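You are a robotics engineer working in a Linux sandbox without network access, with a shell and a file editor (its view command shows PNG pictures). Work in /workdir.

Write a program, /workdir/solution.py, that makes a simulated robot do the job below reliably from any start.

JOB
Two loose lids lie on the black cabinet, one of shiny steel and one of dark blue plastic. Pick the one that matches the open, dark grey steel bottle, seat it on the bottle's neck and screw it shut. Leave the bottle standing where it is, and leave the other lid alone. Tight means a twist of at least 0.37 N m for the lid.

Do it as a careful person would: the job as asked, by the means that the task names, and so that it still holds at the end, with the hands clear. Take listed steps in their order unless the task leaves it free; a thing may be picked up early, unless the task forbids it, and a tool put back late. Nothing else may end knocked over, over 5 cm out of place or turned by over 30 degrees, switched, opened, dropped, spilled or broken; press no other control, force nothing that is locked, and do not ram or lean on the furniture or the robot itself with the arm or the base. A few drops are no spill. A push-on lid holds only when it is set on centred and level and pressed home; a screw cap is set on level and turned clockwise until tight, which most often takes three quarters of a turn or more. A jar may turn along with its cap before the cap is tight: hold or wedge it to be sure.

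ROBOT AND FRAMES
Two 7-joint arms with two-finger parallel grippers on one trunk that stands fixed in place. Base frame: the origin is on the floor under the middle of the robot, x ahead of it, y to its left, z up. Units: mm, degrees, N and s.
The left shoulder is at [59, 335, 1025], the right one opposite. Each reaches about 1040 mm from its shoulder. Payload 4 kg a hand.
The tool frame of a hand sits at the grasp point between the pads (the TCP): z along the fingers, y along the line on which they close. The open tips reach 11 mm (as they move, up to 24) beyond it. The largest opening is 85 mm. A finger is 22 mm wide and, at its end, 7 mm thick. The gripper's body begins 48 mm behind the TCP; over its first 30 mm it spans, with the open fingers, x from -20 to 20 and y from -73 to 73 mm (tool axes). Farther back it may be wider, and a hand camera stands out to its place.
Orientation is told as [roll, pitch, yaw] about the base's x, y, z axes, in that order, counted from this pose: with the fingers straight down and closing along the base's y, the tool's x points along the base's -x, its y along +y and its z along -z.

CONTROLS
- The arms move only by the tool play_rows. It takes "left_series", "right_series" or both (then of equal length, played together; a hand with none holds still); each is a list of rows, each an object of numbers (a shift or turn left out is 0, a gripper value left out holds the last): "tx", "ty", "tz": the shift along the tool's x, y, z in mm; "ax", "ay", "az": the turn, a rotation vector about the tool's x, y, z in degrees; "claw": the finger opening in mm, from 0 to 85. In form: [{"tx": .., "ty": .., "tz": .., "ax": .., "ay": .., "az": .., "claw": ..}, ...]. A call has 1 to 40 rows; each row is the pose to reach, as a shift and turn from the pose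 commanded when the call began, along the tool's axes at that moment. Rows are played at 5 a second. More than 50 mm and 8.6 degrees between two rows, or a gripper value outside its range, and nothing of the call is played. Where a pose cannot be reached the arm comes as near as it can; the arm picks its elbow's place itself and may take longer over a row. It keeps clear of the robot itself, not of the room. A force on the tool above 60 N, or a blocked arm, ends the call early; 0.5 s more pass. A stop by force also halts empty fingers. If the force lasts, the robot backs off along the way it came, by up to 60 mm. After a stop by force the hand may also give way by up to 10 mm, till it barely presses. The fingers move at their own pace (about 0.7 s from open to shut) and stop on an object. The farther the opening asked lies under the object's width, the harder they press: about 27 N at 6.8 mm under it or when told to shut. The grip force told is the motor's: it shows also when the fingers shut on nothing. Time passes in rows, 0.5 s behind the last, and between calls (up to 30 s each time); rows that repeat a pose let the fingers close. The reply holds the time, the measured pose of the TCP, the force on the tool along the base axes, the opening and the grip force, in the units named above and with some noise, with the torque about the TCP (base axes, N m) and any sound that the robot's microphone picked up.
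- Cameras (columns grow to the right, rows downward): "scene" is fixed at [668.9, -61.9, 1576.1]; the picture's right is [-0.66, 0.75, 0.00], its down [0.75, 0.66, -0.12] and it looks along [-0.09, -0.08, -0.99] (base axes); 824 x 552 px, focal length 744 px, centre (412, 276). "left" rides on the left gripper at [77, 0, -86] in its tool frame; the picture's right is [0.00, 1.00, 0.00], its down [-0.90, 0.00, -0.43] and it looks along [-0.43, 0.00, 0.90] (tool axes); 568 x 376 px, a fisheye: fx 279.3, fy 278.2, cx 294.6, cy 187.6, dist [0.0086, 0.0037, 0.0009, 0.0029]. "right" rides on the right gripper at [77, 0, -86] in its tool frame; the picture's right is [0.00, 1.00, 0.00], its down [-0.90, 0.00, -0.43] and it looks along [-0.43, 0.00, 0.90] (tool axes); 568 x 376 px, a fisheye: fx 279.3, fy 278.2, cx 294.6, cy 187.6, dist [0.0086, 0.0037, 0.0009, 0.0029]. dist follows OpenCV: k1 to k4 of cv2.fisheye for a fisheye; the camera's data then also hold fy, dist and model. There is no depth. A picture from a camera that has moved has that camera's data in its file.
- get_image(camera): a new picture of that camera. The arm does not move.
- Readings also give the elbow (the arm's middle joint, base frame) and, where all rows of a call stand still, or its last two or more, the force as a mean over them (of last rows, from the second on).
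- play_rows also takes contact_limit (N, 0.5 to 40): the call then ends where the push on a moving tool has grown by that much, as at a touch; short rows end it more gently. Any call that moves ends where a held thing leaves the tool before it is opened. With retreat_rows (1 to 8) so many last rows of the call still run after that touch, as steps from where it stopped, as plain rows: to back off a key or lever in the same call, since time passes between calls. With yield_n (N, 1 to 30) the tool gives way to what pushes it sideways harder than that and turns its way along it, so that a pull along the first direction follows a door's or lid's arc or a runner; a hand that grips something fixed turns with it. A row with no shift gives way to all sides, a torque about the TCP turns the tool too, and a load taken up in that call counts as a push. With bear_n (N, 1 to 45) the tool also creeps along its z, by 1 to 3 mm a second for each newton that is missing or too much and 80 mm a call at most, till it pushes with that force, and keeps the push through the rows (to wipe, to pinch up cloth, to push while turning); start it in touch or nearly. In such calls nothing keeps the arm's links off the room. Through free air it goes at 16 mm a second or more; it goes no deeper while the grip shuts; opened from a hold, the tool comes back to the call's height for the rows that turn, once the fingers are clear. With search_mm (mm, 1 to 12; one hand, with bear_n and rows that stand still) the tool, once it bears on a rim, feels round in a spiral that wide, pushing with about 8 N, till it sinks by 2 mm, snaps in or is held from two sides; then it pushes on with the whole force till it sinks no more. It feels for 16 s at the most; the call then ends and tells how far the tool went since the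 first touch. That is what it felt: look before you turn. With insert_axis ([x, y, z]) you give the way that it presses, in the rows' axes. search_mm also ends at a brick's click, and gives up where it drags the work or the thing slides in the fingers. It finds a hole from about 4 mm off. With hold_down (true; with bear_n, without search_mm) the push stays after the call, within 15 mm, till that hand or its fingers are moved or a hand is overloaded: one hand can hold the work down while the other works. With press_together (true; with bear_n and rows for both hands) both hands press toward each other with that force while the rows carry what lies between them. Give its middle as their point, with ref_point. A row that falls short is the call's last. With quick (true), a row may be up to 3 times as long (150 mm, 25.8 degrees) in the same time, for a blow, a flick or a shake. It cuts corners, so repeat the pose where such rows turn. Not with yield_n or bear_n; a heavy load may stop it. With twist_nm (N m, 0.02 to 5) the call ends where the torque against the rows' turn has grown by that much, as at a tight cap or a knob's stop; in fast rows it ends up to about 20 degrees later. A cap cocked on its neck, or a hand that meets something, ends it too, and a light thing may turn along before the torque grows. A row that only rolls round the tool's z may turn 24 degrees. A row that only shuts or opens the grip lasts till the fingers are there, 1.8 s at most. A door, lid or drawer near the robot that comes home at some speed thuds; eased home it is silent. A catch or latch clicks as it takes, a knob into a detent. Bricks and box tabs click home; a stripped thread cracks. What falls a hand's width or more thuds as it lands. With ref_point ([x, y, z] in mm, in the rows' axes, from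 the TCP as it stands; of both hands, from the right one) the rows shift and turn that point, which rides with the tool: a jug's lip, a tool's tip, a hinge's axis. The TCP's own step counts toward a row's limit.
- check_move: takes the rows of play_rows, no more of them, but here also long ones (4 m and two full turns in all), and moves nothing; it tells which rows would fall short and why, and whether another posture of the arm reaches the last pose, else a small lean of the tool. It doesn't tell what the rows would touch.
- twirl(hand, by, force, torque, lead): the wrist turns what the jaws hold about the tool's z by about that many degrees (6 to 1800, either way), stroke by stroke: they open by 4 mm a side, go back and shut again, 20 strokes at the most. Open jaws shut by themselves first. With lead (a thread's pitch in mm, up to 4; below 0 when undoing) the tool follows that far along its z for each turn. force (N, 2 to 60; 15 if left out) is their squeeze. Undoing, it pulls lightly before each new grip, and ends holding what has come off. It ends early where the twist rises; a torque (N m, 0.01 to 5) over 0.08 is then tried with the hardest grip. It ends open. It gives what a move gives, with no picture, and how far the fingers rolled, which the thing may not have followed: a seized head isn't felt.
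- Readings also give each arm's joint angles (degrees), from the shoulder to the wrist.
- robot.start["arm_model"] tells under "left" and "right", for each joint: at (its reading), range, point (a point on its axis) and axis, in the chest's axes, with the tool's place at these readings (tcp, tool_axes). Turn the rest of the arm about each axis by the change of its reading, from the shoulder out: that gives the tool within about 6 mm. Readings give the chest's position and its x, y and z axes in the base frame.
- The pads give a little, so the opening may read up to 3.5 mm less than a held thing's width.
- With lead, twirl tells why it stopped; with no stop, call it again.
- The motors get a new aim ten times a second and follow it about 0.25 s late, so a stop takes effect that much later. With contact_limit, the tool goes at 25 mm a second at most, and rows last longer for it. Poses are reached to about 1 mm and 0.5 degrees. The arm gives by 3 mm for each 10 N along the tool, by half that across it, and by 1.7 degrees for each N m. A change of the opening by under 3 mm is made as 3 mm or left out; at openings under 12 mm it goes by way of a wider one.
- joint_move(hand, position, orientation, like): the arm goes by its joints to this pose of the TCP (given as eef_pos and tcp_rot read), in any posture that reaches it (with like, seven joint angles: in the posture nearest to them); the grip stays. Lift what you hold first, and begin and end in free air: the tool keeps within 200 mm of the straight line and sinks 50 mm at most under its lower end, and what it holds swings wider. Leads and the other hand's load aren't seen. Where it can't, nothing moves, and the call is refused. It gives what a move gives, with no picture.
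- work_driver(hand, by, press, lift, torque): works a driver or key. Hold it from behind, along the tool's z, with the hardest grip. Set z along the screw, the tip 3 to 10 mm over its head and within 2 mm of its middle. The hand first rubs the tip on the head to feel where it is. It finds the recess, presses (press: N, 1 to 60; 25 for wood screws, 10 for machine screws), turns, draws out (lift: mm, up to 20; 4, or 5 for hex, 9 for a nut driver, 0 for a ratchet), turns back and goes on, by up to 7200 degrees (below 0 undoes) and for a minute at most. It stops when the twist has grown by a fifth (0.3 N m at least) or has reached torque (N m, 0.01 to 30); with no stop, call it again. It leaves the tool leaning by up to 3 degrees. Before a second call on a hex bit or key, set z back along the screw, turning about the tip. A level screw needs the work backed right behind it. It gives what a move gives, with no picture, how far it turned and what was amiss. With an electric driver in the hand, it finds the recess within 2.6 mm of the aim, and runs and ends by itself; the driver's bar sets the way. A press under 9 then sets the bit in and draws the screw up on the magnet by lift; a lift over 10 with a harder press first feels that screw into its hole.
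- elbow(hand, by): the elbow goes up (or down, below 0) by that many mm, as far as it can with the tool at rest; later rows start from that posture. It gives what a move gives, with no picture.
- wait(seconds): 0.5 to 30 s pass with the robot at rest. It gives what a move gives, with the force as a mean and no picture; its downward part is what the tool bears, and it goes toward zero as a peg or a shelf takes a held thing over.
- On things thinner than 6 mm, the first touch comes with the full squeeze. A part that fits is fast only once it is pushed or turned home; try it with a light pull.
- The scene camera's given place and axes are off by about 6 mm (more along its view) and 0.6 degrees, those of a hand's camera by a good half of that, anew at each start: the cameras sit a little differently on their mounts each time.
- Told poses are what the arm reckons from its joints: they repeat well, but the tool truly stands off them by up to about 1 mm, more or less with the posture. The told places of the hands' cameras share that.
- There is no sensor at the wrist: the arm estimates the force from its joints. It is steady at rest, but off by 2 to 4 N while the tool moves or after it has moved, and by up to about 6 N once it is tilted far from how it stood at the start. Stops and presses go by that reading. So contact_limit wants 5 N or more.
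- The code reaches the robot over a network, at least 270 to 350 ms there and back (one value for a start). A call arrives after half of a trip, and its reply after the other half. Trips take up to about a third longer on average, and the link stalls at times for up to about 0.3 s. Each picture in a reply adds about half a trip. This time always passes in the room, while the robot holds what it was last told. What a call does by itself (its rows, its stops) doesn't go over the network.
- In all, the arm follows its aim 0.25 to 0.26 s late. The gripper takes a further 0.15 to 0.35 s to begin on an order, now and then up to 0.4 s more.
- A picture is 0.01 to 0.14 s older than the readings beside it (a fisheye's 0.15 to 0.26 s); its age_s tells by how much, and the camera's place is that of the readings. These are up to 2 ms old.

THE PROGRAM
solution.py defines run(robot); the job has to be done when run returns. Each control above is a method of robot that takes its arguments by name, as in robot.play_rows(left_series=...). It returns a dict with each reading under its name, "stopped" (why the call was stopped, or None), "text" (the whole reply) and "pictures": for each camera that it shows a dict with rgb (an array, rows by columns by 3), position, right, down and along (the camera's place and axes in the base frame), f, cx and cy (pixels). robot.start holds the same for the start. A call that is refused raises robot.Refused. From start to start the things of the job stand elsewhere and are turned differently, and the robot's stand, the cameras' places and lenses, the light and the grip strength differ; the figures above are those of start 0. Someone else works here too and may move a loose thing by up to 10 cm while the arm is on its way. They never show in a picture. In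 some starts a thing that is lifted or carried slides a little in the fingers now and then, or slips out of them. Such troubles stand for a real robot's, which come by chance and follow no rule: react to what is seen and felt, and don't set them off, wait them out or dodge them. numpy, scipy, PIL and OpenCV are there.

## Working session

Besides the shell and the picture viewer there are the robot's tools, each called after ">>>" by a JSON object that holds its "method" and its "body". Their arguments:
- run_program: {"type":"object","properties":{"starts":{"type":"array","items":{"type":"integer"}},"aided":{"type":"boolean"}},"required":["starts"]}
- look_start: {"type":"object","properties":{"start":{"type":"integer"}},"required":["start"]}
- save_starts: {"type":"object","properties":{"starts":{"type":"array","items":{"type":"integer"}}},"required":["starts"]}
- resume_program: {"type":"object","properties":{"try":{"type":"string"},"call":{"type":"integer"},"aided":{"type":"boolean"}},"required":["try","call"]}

Start 0 reads:
time: 0.0
left_eef_pos: [513.7, 178.0, 1010.1]
left_tcp_rot: [0.1, 0.0, 0.0]
left_wrist_force: [0.0, 0.0, 0.0]
left_torque: [0.0, 0.0, 0.0]
left_finger_gap: 85.0
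left_gripper_force: 0.1
left_joint angles: [-7.3, 31.0, -43.1, 80.1, 21.2, 77.2, 143.7]
left_elbow: [270.0, 363.9, 1388.0]
right_eef_pos: [493.0, -227.6, 1014.4]
right_tcp_rot: [0.1, 0.1, 0.1]
right_wrist_force: [0.0, 0.0, 0.0]
right_torque: [0.0, 0.0, 0.0]
right_finger_gap: 85.0
right_gripper_force: 0.1
right_joint angles: [-20.4, 29.0, -52.9, 86.2, 23.4, 76.5, 145.5]
right_elbow: [245.0, -407.3, 1395.0]
chest position: [0.1, 0.1, 1024.7]
chest axes: [[1.0, 0.0004, 0.0], [-0.0004, 1.0, 0.0], [0.0, 0.0, 1.0]]
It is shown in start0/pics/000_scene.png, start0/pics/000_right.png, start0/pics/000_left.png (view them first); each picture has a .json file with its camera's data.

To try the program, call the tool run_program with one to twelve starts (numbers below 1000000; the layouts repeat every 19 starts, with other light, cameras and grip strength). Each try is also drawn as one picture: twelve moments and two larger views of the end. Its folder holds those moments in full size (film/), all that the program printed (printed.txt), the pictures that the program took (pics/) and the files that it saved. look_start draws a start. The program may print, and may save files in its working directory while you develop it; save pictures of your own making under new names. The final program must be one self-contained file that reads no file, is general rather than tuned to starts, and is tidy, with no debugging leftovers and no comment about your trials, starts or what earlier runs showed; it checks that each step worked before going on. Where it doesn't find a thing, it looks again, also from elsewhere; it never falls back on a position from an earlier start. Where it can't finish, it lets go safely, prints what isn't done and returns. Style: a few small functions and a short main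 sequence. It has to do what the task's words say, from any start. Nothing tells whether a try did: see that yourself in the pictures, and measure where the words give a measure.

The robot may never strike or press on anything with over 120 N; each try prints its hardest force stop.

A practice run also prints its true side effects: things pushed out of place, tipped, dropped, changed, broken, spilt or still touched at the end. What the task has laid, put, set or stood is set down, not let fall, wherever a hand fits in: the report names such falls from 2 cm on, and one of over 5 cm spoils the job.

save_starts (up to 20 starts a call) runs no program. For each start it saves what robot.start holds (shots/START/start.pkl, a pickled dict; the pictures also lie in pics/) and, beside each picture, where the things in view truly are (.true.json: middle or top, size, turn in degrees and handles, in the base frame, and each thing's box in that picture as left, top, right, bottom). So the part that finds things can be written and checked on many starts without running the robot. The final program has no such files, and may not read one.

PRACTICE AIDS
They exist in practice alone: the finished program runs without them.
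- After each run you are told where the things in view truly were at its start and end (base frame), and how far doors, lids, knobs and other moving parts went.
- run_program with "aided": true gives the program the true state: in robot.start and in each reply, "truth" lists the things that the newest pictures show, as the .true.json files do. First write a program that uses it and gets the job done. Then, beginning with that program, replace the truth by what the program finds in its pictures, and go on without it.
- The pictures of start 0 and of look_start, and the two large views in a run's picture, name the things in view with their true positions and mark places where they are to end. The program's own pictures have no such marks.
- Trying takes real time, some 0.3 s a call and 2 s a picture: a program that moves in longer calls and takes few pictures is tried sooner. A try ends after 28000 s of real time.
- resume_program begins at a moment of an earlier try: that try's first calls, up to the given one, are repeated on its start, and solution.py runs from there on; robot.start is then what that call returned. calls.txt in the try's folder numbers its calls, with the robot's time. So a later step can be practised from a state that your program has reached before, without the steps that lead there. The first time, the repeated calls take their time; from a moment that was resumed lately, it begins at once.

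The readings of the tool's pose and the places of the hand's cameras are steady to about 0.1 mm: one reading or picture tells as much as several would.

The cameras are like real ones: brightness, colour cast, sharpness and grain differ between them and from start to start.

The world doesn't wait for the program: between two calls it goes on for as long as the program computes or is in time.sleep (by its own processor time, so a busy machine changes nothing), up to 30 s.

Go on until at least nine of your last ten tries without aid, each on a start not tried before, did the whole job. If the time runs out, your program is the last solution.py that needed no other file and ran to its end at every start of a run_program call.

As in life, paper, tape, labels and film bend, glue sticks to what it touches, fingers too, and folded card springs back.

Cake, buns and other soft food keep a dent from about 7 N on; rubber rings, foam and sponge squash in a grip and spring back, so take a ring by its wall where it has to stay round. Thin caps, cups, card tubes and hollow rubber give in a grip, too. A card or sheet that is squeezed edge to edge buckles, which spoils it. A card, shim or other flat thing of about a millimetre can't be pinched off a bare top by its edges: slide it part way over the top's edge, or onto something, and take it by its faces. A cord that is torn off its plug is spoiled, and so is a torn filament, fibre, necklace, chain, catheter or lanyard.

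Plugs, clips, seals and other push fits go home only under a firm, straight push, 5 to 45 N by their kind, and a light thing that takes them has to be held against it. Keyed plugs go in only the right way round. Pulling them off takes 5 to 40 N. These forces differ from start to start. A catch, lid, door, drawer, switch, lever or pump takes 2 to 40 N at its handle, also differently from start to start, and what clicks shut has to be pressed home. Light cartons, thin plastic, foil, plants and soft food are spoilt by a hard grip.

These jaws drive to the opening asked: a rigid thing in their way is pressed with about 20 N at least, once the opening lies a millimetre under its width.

```bash
cd /workdir; ls -laR . | head -50; cat start0/pics/*.json; nproc; python3 -V
```

```text
.:
total 16
drwxr-xr-x  4 agent agent 4096 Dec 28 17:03 .
drwxr-xr-x 22 root  root  4096 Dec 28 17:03 ..
drwxr-xr-x  2 agent agent 4096 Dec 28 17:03 pics
drwxr-xr-x  3 agent agent 4096 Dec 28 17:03 start0

./pics:
total 8
drwxr-xr-x 2 agent agent 4096 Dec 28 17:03 .
drwxr-xr-x 4 agent agent 4096 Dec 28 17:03 ..

./start0:
total 12
drwxr-xr-x 3 agent agent 4096 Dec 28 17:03 .
drwxr-xr-x 4 agent agent 4096 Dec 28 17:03 ..
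drwxr-xr-x 2 agent agent 4096 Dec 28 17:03 pics

./start0/pics:
total 1348
drwxr-xr-x 2 agent agent   4096 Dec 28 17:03 .
drwxr-xr-x 3 agent agent   4096 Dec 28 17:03 ..
-rw-r--r-- 1 agent agent    267 Jan  1  1970 000_left.json
-rw-r--r-- 1 agent agent 355609 Jan  1  1970 000_left.png
-rw-r--r-- 1 agent agent    270 Jan  1  1970 000_right.json
-rw-r--r-- 1 agent agent 342715 Jan  1  1970 000_right.png
-rw-r--r-- 1 agent agent    194 Jan  1  1970 000_scene.json
-rw-r--r-- 1 agent agent 656803 Jan  1  1970 000_scene.png
{"position": [436.7, 178.6, 1096.2], "right": [0.0013, 1.0, 0.0019], "down": [0.9033, -0.002, 0.4289], "along": [0.4289, 0.0012, -0.9033], "f": 279.3, "cx": 294.6, "cy": 187.6, "fy": 278.2, "dist": [0.0086, 0.0037, 0.0009, 0.0029], "model": "fisheye", "age_s": 0.235}{"position": [416.4, -227.9, 1100.6], "right": [-0.0005, 1.0, 0.0015], "down": [0.9039, -0.0002, 0.4277], "along": [0.4277, 0.0015, -0.9039], "f": 279.3, "cx": 294.6, "cy": 187.6, "fy": 278.2, "dist": [0.0086, 0.0037, 0.0009, 0.0029], "model": "fisheye", "age_s": 0.173}{"position": [668.9, -61.9, 1576.1], "right": [-0.6594, 0.7518, 0.0], "down": [0.7468, 0.655, -0.115], "along": [-0.0864, -0.0758, -0.9934], "f": 743.9, "cx": 412.0, "cy": 276.0, "age_s": 0.019}2
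Python 3.13.15
```

View /workdir/start0/pics/000_scene.png

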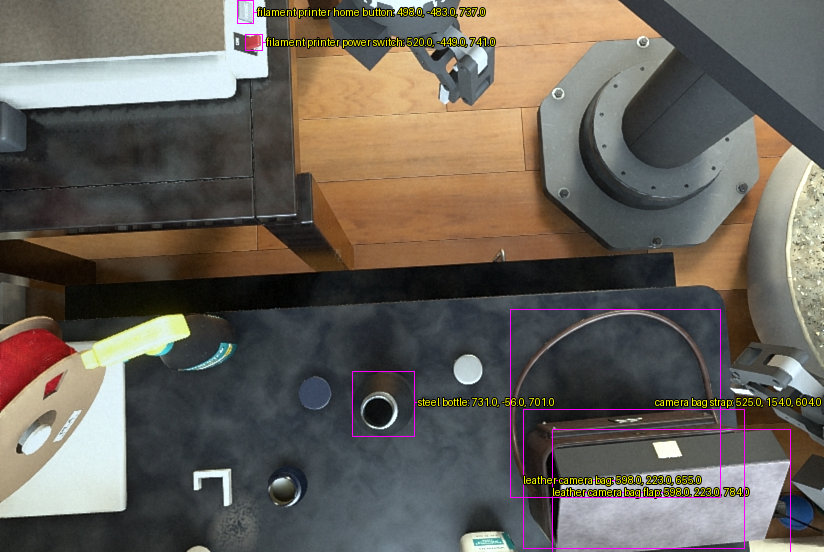

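View /workdir/start0/pics/000_right.png

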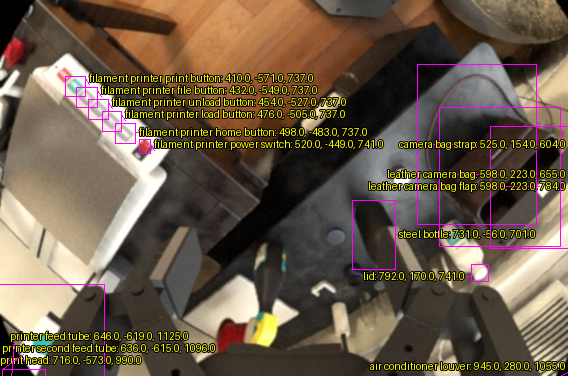

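View /workdir/start0/pics/000_left.png

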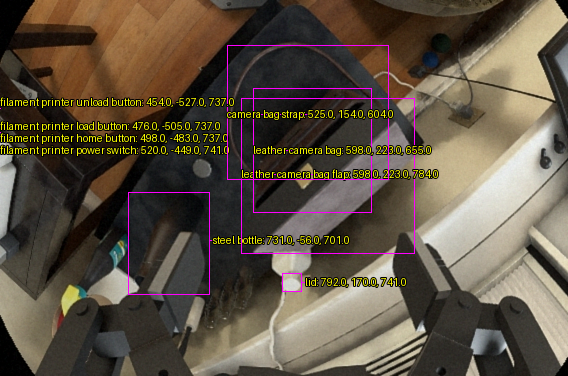

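>>> {"method": "save_starts", "body": {"starts": [0,1,2,3,4,5,6,7,8,9,10,11,12,13,14,15,16,17,18]}}

```text
shots/0: start.pkl, pics/000_scene.true.json, pics/000_right.true.json, pics/000_left.true.json
shots/1: start.pkl, pics/000_scene.true.json, pics/000_right.true.json, pics/000_left.true.json
shots/2: start.pkl, pics/000_scene.true.json, pics/000_right.true.json, pics/000_left.true.json
shots/3: start.pkl, pics/000_scene.true.json, pics/000_right.true.json, pics/000_left.true.json
shots/4: start.pkl, pics/000_scene.true.json, pics/000_right.true.json, pics/000_left.true.json
shots/5: start.pkl, pics/000_scene.true.json, pics/000_right.true.json, pics/000_left.true.json
shots/6: start.pkl, pics/000_scene.true.json, pics/000_right.true.json, pics/000_left.true.json
shots/7: start.pkl, pics/000_scene.true.json, pics/000_right.true.json, pics/000_left.true.json
shots/8: start.pkl, pics/000_scene.true.json, pics/000_right.true.json, pics/000_left.true.json
shots/9: start.pkl, pics/000_scene.true.json, pics/000_right.true.json, pics/000_left.true.json
shots/10: start.pkl, pics/000_scene.true.json, pics/000_right.true.json, pics/000_left.true.json
shots/11: start.pkl, pics/000_scene.true.json, pics/000_right.true.json, pics/000_left.true.json
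shots/12: start.pkl, pics/000_scene.true.json, pics/000_right.true.json, pics/000_left.true.json
shots/13: start.pkl, pics/000_scene.true.json, pics/000_right.true.json, pics/000_left.true.json
shots/14: start.pkl, pics/000_scene.true.json, pics/000_right.true.json, pics/000_left.true.json
shots/15: start.pkl, pics/000_scene.true.json, pics/000_right.true.json, pics/000_left.true.json
shots/16: start.pkl, pics/000_scene.true.json, pics/000_right.true.json, pics/000_left.true.json
shots/17: start.pkl, pics/000_scene.true.json, pics/000_right.true.json, pics/000_left.true.json
shots/18: start.pkl, pics/000_scene.true.json, pics/000_right.true.json, pics/000_left.true.json
```

```bash
cd /workdir; ls -R shots/0; cat shots/0/pics/000_scene.true.json; echo; python3 -c "
import pickle
d=pickle.load(open('shots/0/start.pkl','rb'))
for k,v in d.items():
    if k=='pictures':
        for c,p in v.items(): print(c,{a:(b if a!='rgb' else b.shape) for a,b in p.items()})
    else: print(k,':',v)
"
```

```text
shots/0:
pics
start.pkl

shots/0/pics:
000_left.json
000_left.png
000_left.true.json
000_right.json
000_right.png
000_right.true.json
000_scene.json
000_scene.png
000_scene.true.json
{"time_s": 0.0, "things": [{"name": "steel bottle", "centre": [731.0, -56.0, 701.0], "size": [72.0, 72.0, 243.0], "yaw": -174.0, "tilt": 0, "foot_top_z": [580.0, 823.0], "box": [352, 371, 414, 436]}, {"name": "leather camera bag flap", "centre": [598.0, 223.0, 784.0], "handles": [[563.0, 186.0, 792.0]], "moves": "turns", "axis": [-0.73, 0.68, 0.0], "pivot": [642.0, 270.0, 733.0], "now": 41.8, "shut_open": [0.0, 120.0], "box": [552, 429, 790, 552]}, {"name": "filament printer power switch", "centre": [520.0, -449.0, 741.0], "handles": [[517.0, -446.0, 743.0]], "moves": "turns", "axis": [0.71, 0.71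, 0.0], "pivot": [527.0, -456.0, 736.0], "now": -0.0, "shut_open": [0.0, 36.0], "box": [245, 34, 262, 50]}, {"name": "filament printer home button", "centre": [498.0, -483.0, 737.0], "handles": [[497.0, -482.0, 739.0]], "moves": "slides", "axis": [0.5, -0.5, -0.71], "now": -0.0, "shut_open": [0.0, 2.0], "box": [237, 0, 253, 23]}, {"name": "leather camera bag", "centre": [598.0, 223.0, 655.0], "size": [235.0, 130.0, 150.0], "yaw": -43.0, "tilt": 0, "foot_top_z": [580.0, 730.0], "box": [523, 409, 744, 548]}, {"name": "lid", "centre": [792.0, 170.0, 741.0], "size": [32.0, 32.0, 16.0], "yaw": -45.0, "tilt": 0, "foot_top_z": [733.0, 749.0]}, {"name": "filament printer load button", "centre": [476.0, -505.0, 737.0], "handles": [[475.0, -504.0, 739.0]], "moves": "slides", "axis": [0.5, -0.5, -0.71], "now": -0.0, "shut_open": [0.0, 2.0]}, {"name": "camera bag strap", "centre": [525.0, 154.0, 604.0], "corners": [[690.0, 143.0, 690.0], [512.0, 310.0, 690.0], [406.0, 170.0, 584.0], [567.0, 54.0, 584.0]], "top_z": 690.0, "box": [510, 309, 720, 497]}, {"name": "filament printer unload button", "centre": [454.0, -527.0, 737.0], "handles": [[453.0, -526.0, 739.0]], "moves": "slides", "axis": [0.5, -0.5, -0.71], "now": -0.0, "shut_open": [0.0, 2.0]}, {"name": "print head", "centre": [716.0, -573.0, 990.0], "moves": "slides", "axis": [-0.71, -0.71, 0.0], "now": 0.0, "shut_open": [0.0, 240.0]}, {"name": "printer second feed tube", "centre": [636.0, -615.0, 1096.0], "corners": [[722.0, -558.0, 1043.0], [626.0, -558.0, 1068.0], [597.0, -659.0, 1116.0], [672.0, -707.0, 1132.0]], "top_z": 1154.0}, {"name": "filament printer file button", "centre": [432.0, -549.0, 737.0], "handles": [[431.0, -548.0, 739.0]], "moves": "slides", "axis": [0.5, -0.5, -0.71], "now": -0.0, "shut_open": [0.0, 2.0]},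 {"name": "printer feed tube", "centre": [646.0, -619.0, 1125.0], "corners": [[711.0, -568.0, 1071.0], [634.0, -566.0, 1125.0], [616.0, -666.0, 1139.0], [664.0, -716.0, 1132.0]], "top_z": 1150.0}, {"name": "air conditioner louver", "centre": [945.0, 280.0, 1055.0], "handles": [[939.0, 275.0, 1055.0]], "moves": "slides", "axis": [0.71, -0.71, 0.0], "now": 0.0, "shut_open": [0.0, 30.0]}, {"name": "filament printer print button", "centre": [410.0, -571.0, 737.0], "handles": [[409.0, -570.0, 739.0]], "moves": "slides", "axis": [0.5, -0.5, -0.71], "now": -0.0, "shut_open": [0.0, 2.0]}]}
stopped : None
text : time: 0.0
left_eef_pos: [513.7, 178.0, 1010.1]
left_tcp_rot: [0.1, 0.0, 0.0]
left_wrist_force: [0.0, 0.0, 0.0]
left_torque: [0.0, 0.0, 0.0]
left_finger_gap: 85.0
left_gripper_force: 0.1
left_joint angles: [-7.3, 31.0, -43.1, 80.1, 21.2, 77.2, 143.7]
left_elbow: [270.0, 363.9, 1388.0]
right_eef_pos: [493.0, -227.6, 1014.4]
right_tcp_rot: [0.1, 0.1, 0.1]
right_wrist_force: [0.0, 0.0, 0.0]
right_torque: [0.0, 0.0, 0.0]
right_finger_gap: 85.0
right_gripper_force: 0.1
right_joint angles: [-20.4, 29.0, -52.9, 86.2, 23.4, 76.5, 145.5]
right_elbow: [245.0, -407.3, 1395.0]
chest position: [0.1, 0.1, 1024.7]
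chest axes: [[1.0, 0.0004, 0.0], [-0.0004, 1.0, 0.0], [0.0, 0.0, 1.0]]
time : 0.0
left_eef_pos : [513.7, 178.0, 1010.1]
left_tcp_rot : [0.1, 0.0, 0.0]
left_wrist_force : [0.0, 0.0, 0.0]
left_torque : [0.0, 0.0, 0.0]
left_finger_gap : 85.0
left_gripper_force : 0.1
left_joint angles : [-7.3, 31.0, -43.1, 80.1, 21.2, 77.2, 143.7]
left_elbow : [270.0, 363.9, 1388.0]
right_eef_pos : [493.0, -227.6, 1014.4]
right_tcp_rot : [0.1, 0.1, 0.1]
right_wrist_force : [0.0, 0.0, 0.0]
right_torque : [0.0, 0.0, 0.0]
right_finger_gap : 85.0
right_gripper_force : 0.1
right_joint angles : [-20.4, 29.0, -52.9, 86.2, 23.4, 76.5, 145.5]
right_elbow : [245.0, -407.3, 1395.0]
chest position : [0.1, 0.1, 1024.7]
chest axes : [[1.0, 0.0004, 0.0], [-0.0004, 1.0, 0.0], [0.0, 0.0, 1.0]]
scene {'position': array([ 668.9,  -61.9, 1576.1]), 'right': array([-0.6594,  0.7518,  0.    ]), 'down': array([ 0.7468,  0.655 , -0.115 ]), 'along': array([-0.0864, -0.0758, -0.9934]), 'f': 743.9, 'cx': 412.0, 'cy': 276.0, 'age_s': 0.019, 'rgb': (552, 824, 3)}
right {'position': array([ 416.4, -227.9, 1100.6]), 'right': array([-5.0e-04,  1.0e+00,  1.5e-03]), 'down': array([ 9.039e-01, -2.000e-04,  4.277e-01]), 'along': array([ 0.4277,  0.0015, -0.9039]), 'f': 279.3, 'cx': 294.6, 'cy': 187.6, 'fy': 278.2, 'dist': array([0.0086, 0.0037, 0.0009, 0.0029]), 'model': 'fisheye', 'age_s': 0.173, 'rgb': (376, 568, 3)}
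left {'position': array([ 436.7,  178.6, 1096.2]), 'right': array([0.0013, 1.    , 0.0019]), 'down': array([ 0.9033, -0.002 ,  0.4289]), 'along': array([ 0.4289,  0.0012, -0.9033]), 'f': 279.3, 'cx': 294.6, 'cy': 187.6, 'fy': 278.2, 'dist': array([0.0086, 0.0037, 0.0009, 0.0029]), 'model': 'fisheye', 'age_s': 0.235, 'rgb': (376, 568, 3)}
arm_model : {'left': {'at': [-7.32, 31.01, -43.1, 80.09, 21.22, 77.19, 143.69], 'range': [[-175.0, 175.0], [-126.0, 126.0], [-175.0, 175.0], [2.0, 145.0], [-175.0, 175.0], [-117.0, 117.0], [-175.0, 175.0]], 'point': [[60.0, 330.0, -128.4], [59.3, 335.3, 0.0], [166.0, 355.5, 180.3], [270.4, 364.2, 362.9], [430.9, 238.7, 318.6], [514.0, 177.3, 295.0], [513.8, 177.4, 127.5]], 'axis': [[0.0, 0.0, -1.0], [-0.1274, 0.9919, 0.0], [0.511, 0.0656, 0.8571], [0.4878, 0.7988, -0.352], [0.7851, -0.5778, -0.223], [0.5929, 0.8053, 0.001], [-0.0006, 0.0016, -1.0]], 'slides': [False, False, False, False, False, False, False], 'tcp': [513.7, 177.7, -14.5], 'tool_axes': [[-1.0, 0.0008, 0.0006], [0.0008, 1.0, 0.0016], [-0.0006, 0.0016, -1.0]]}, 'right': {'at': [-20.36, 29.05, -52.9, 86.18, 23.38, 76.5, 145.51], 'range': [[-175.0, 175.0], [-126.0, 126.0], [-175.0, 175.0], [2.0, 145.0], [-175.0, 175.0], [-117.0, 117.0], [-175.0, 175.0]], 'point': [[60.0, -330.0, -128.4], [58.1, -335.0, 0.0], [151.7, -376.6, 183.9], [244.6, -407.0, 370.3], [408.6, -286.8, 324.0], [493.3, -228.2, 299.2], [493.0, -227.9, 131.8]], 'axis': [[0.0, 0.0, 1.0], [0.348, 0.9375, 0.0], [-0.4552, 0.169, -0.8742], [-0.4437, 0.8082, 0.3872], [-0.8006, -0.5517, 0.234], [-0.5671, 0.8236, 0.0015], [0.0014, -0.0009, 1.0]], 'slides': [False, False, False, False, False, False, False], 'tcp': [492.8, -227.8, -10.3], 'tool_axes': [[-1.0, -0.001, 0.0014], [-0.001, 1.0, 0.0009], [-0.0014, 0.0009, -1.0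]]}}
```

```bash
cd /workdir; mkdir -p dev; python3 -c "
from PIL import Image, ImageDraw
import pickle
for g,rng in enumerate([range(0,6),range(6,12),range(12,19)]):
    rng=list(rng)
    W=Image.new('RGB',(824*2,552*((len(rng)+1)//2)))
    for i,s in enumerate(rng):
        d=pickle.load(open(f'shots/{s}/start.pkl','rb'))
        im=Image.fromarray(d['pictures']['scene']['rgb']); ImageDraw.Draw(im).text((5,5),str(s),fill=(255,255,0),font_size=24)
        W.paste(im,(824*(i%2),552*(i//2)))
    W.save(f'dev/m{g}.png')
"
```

```text
(no output)
```

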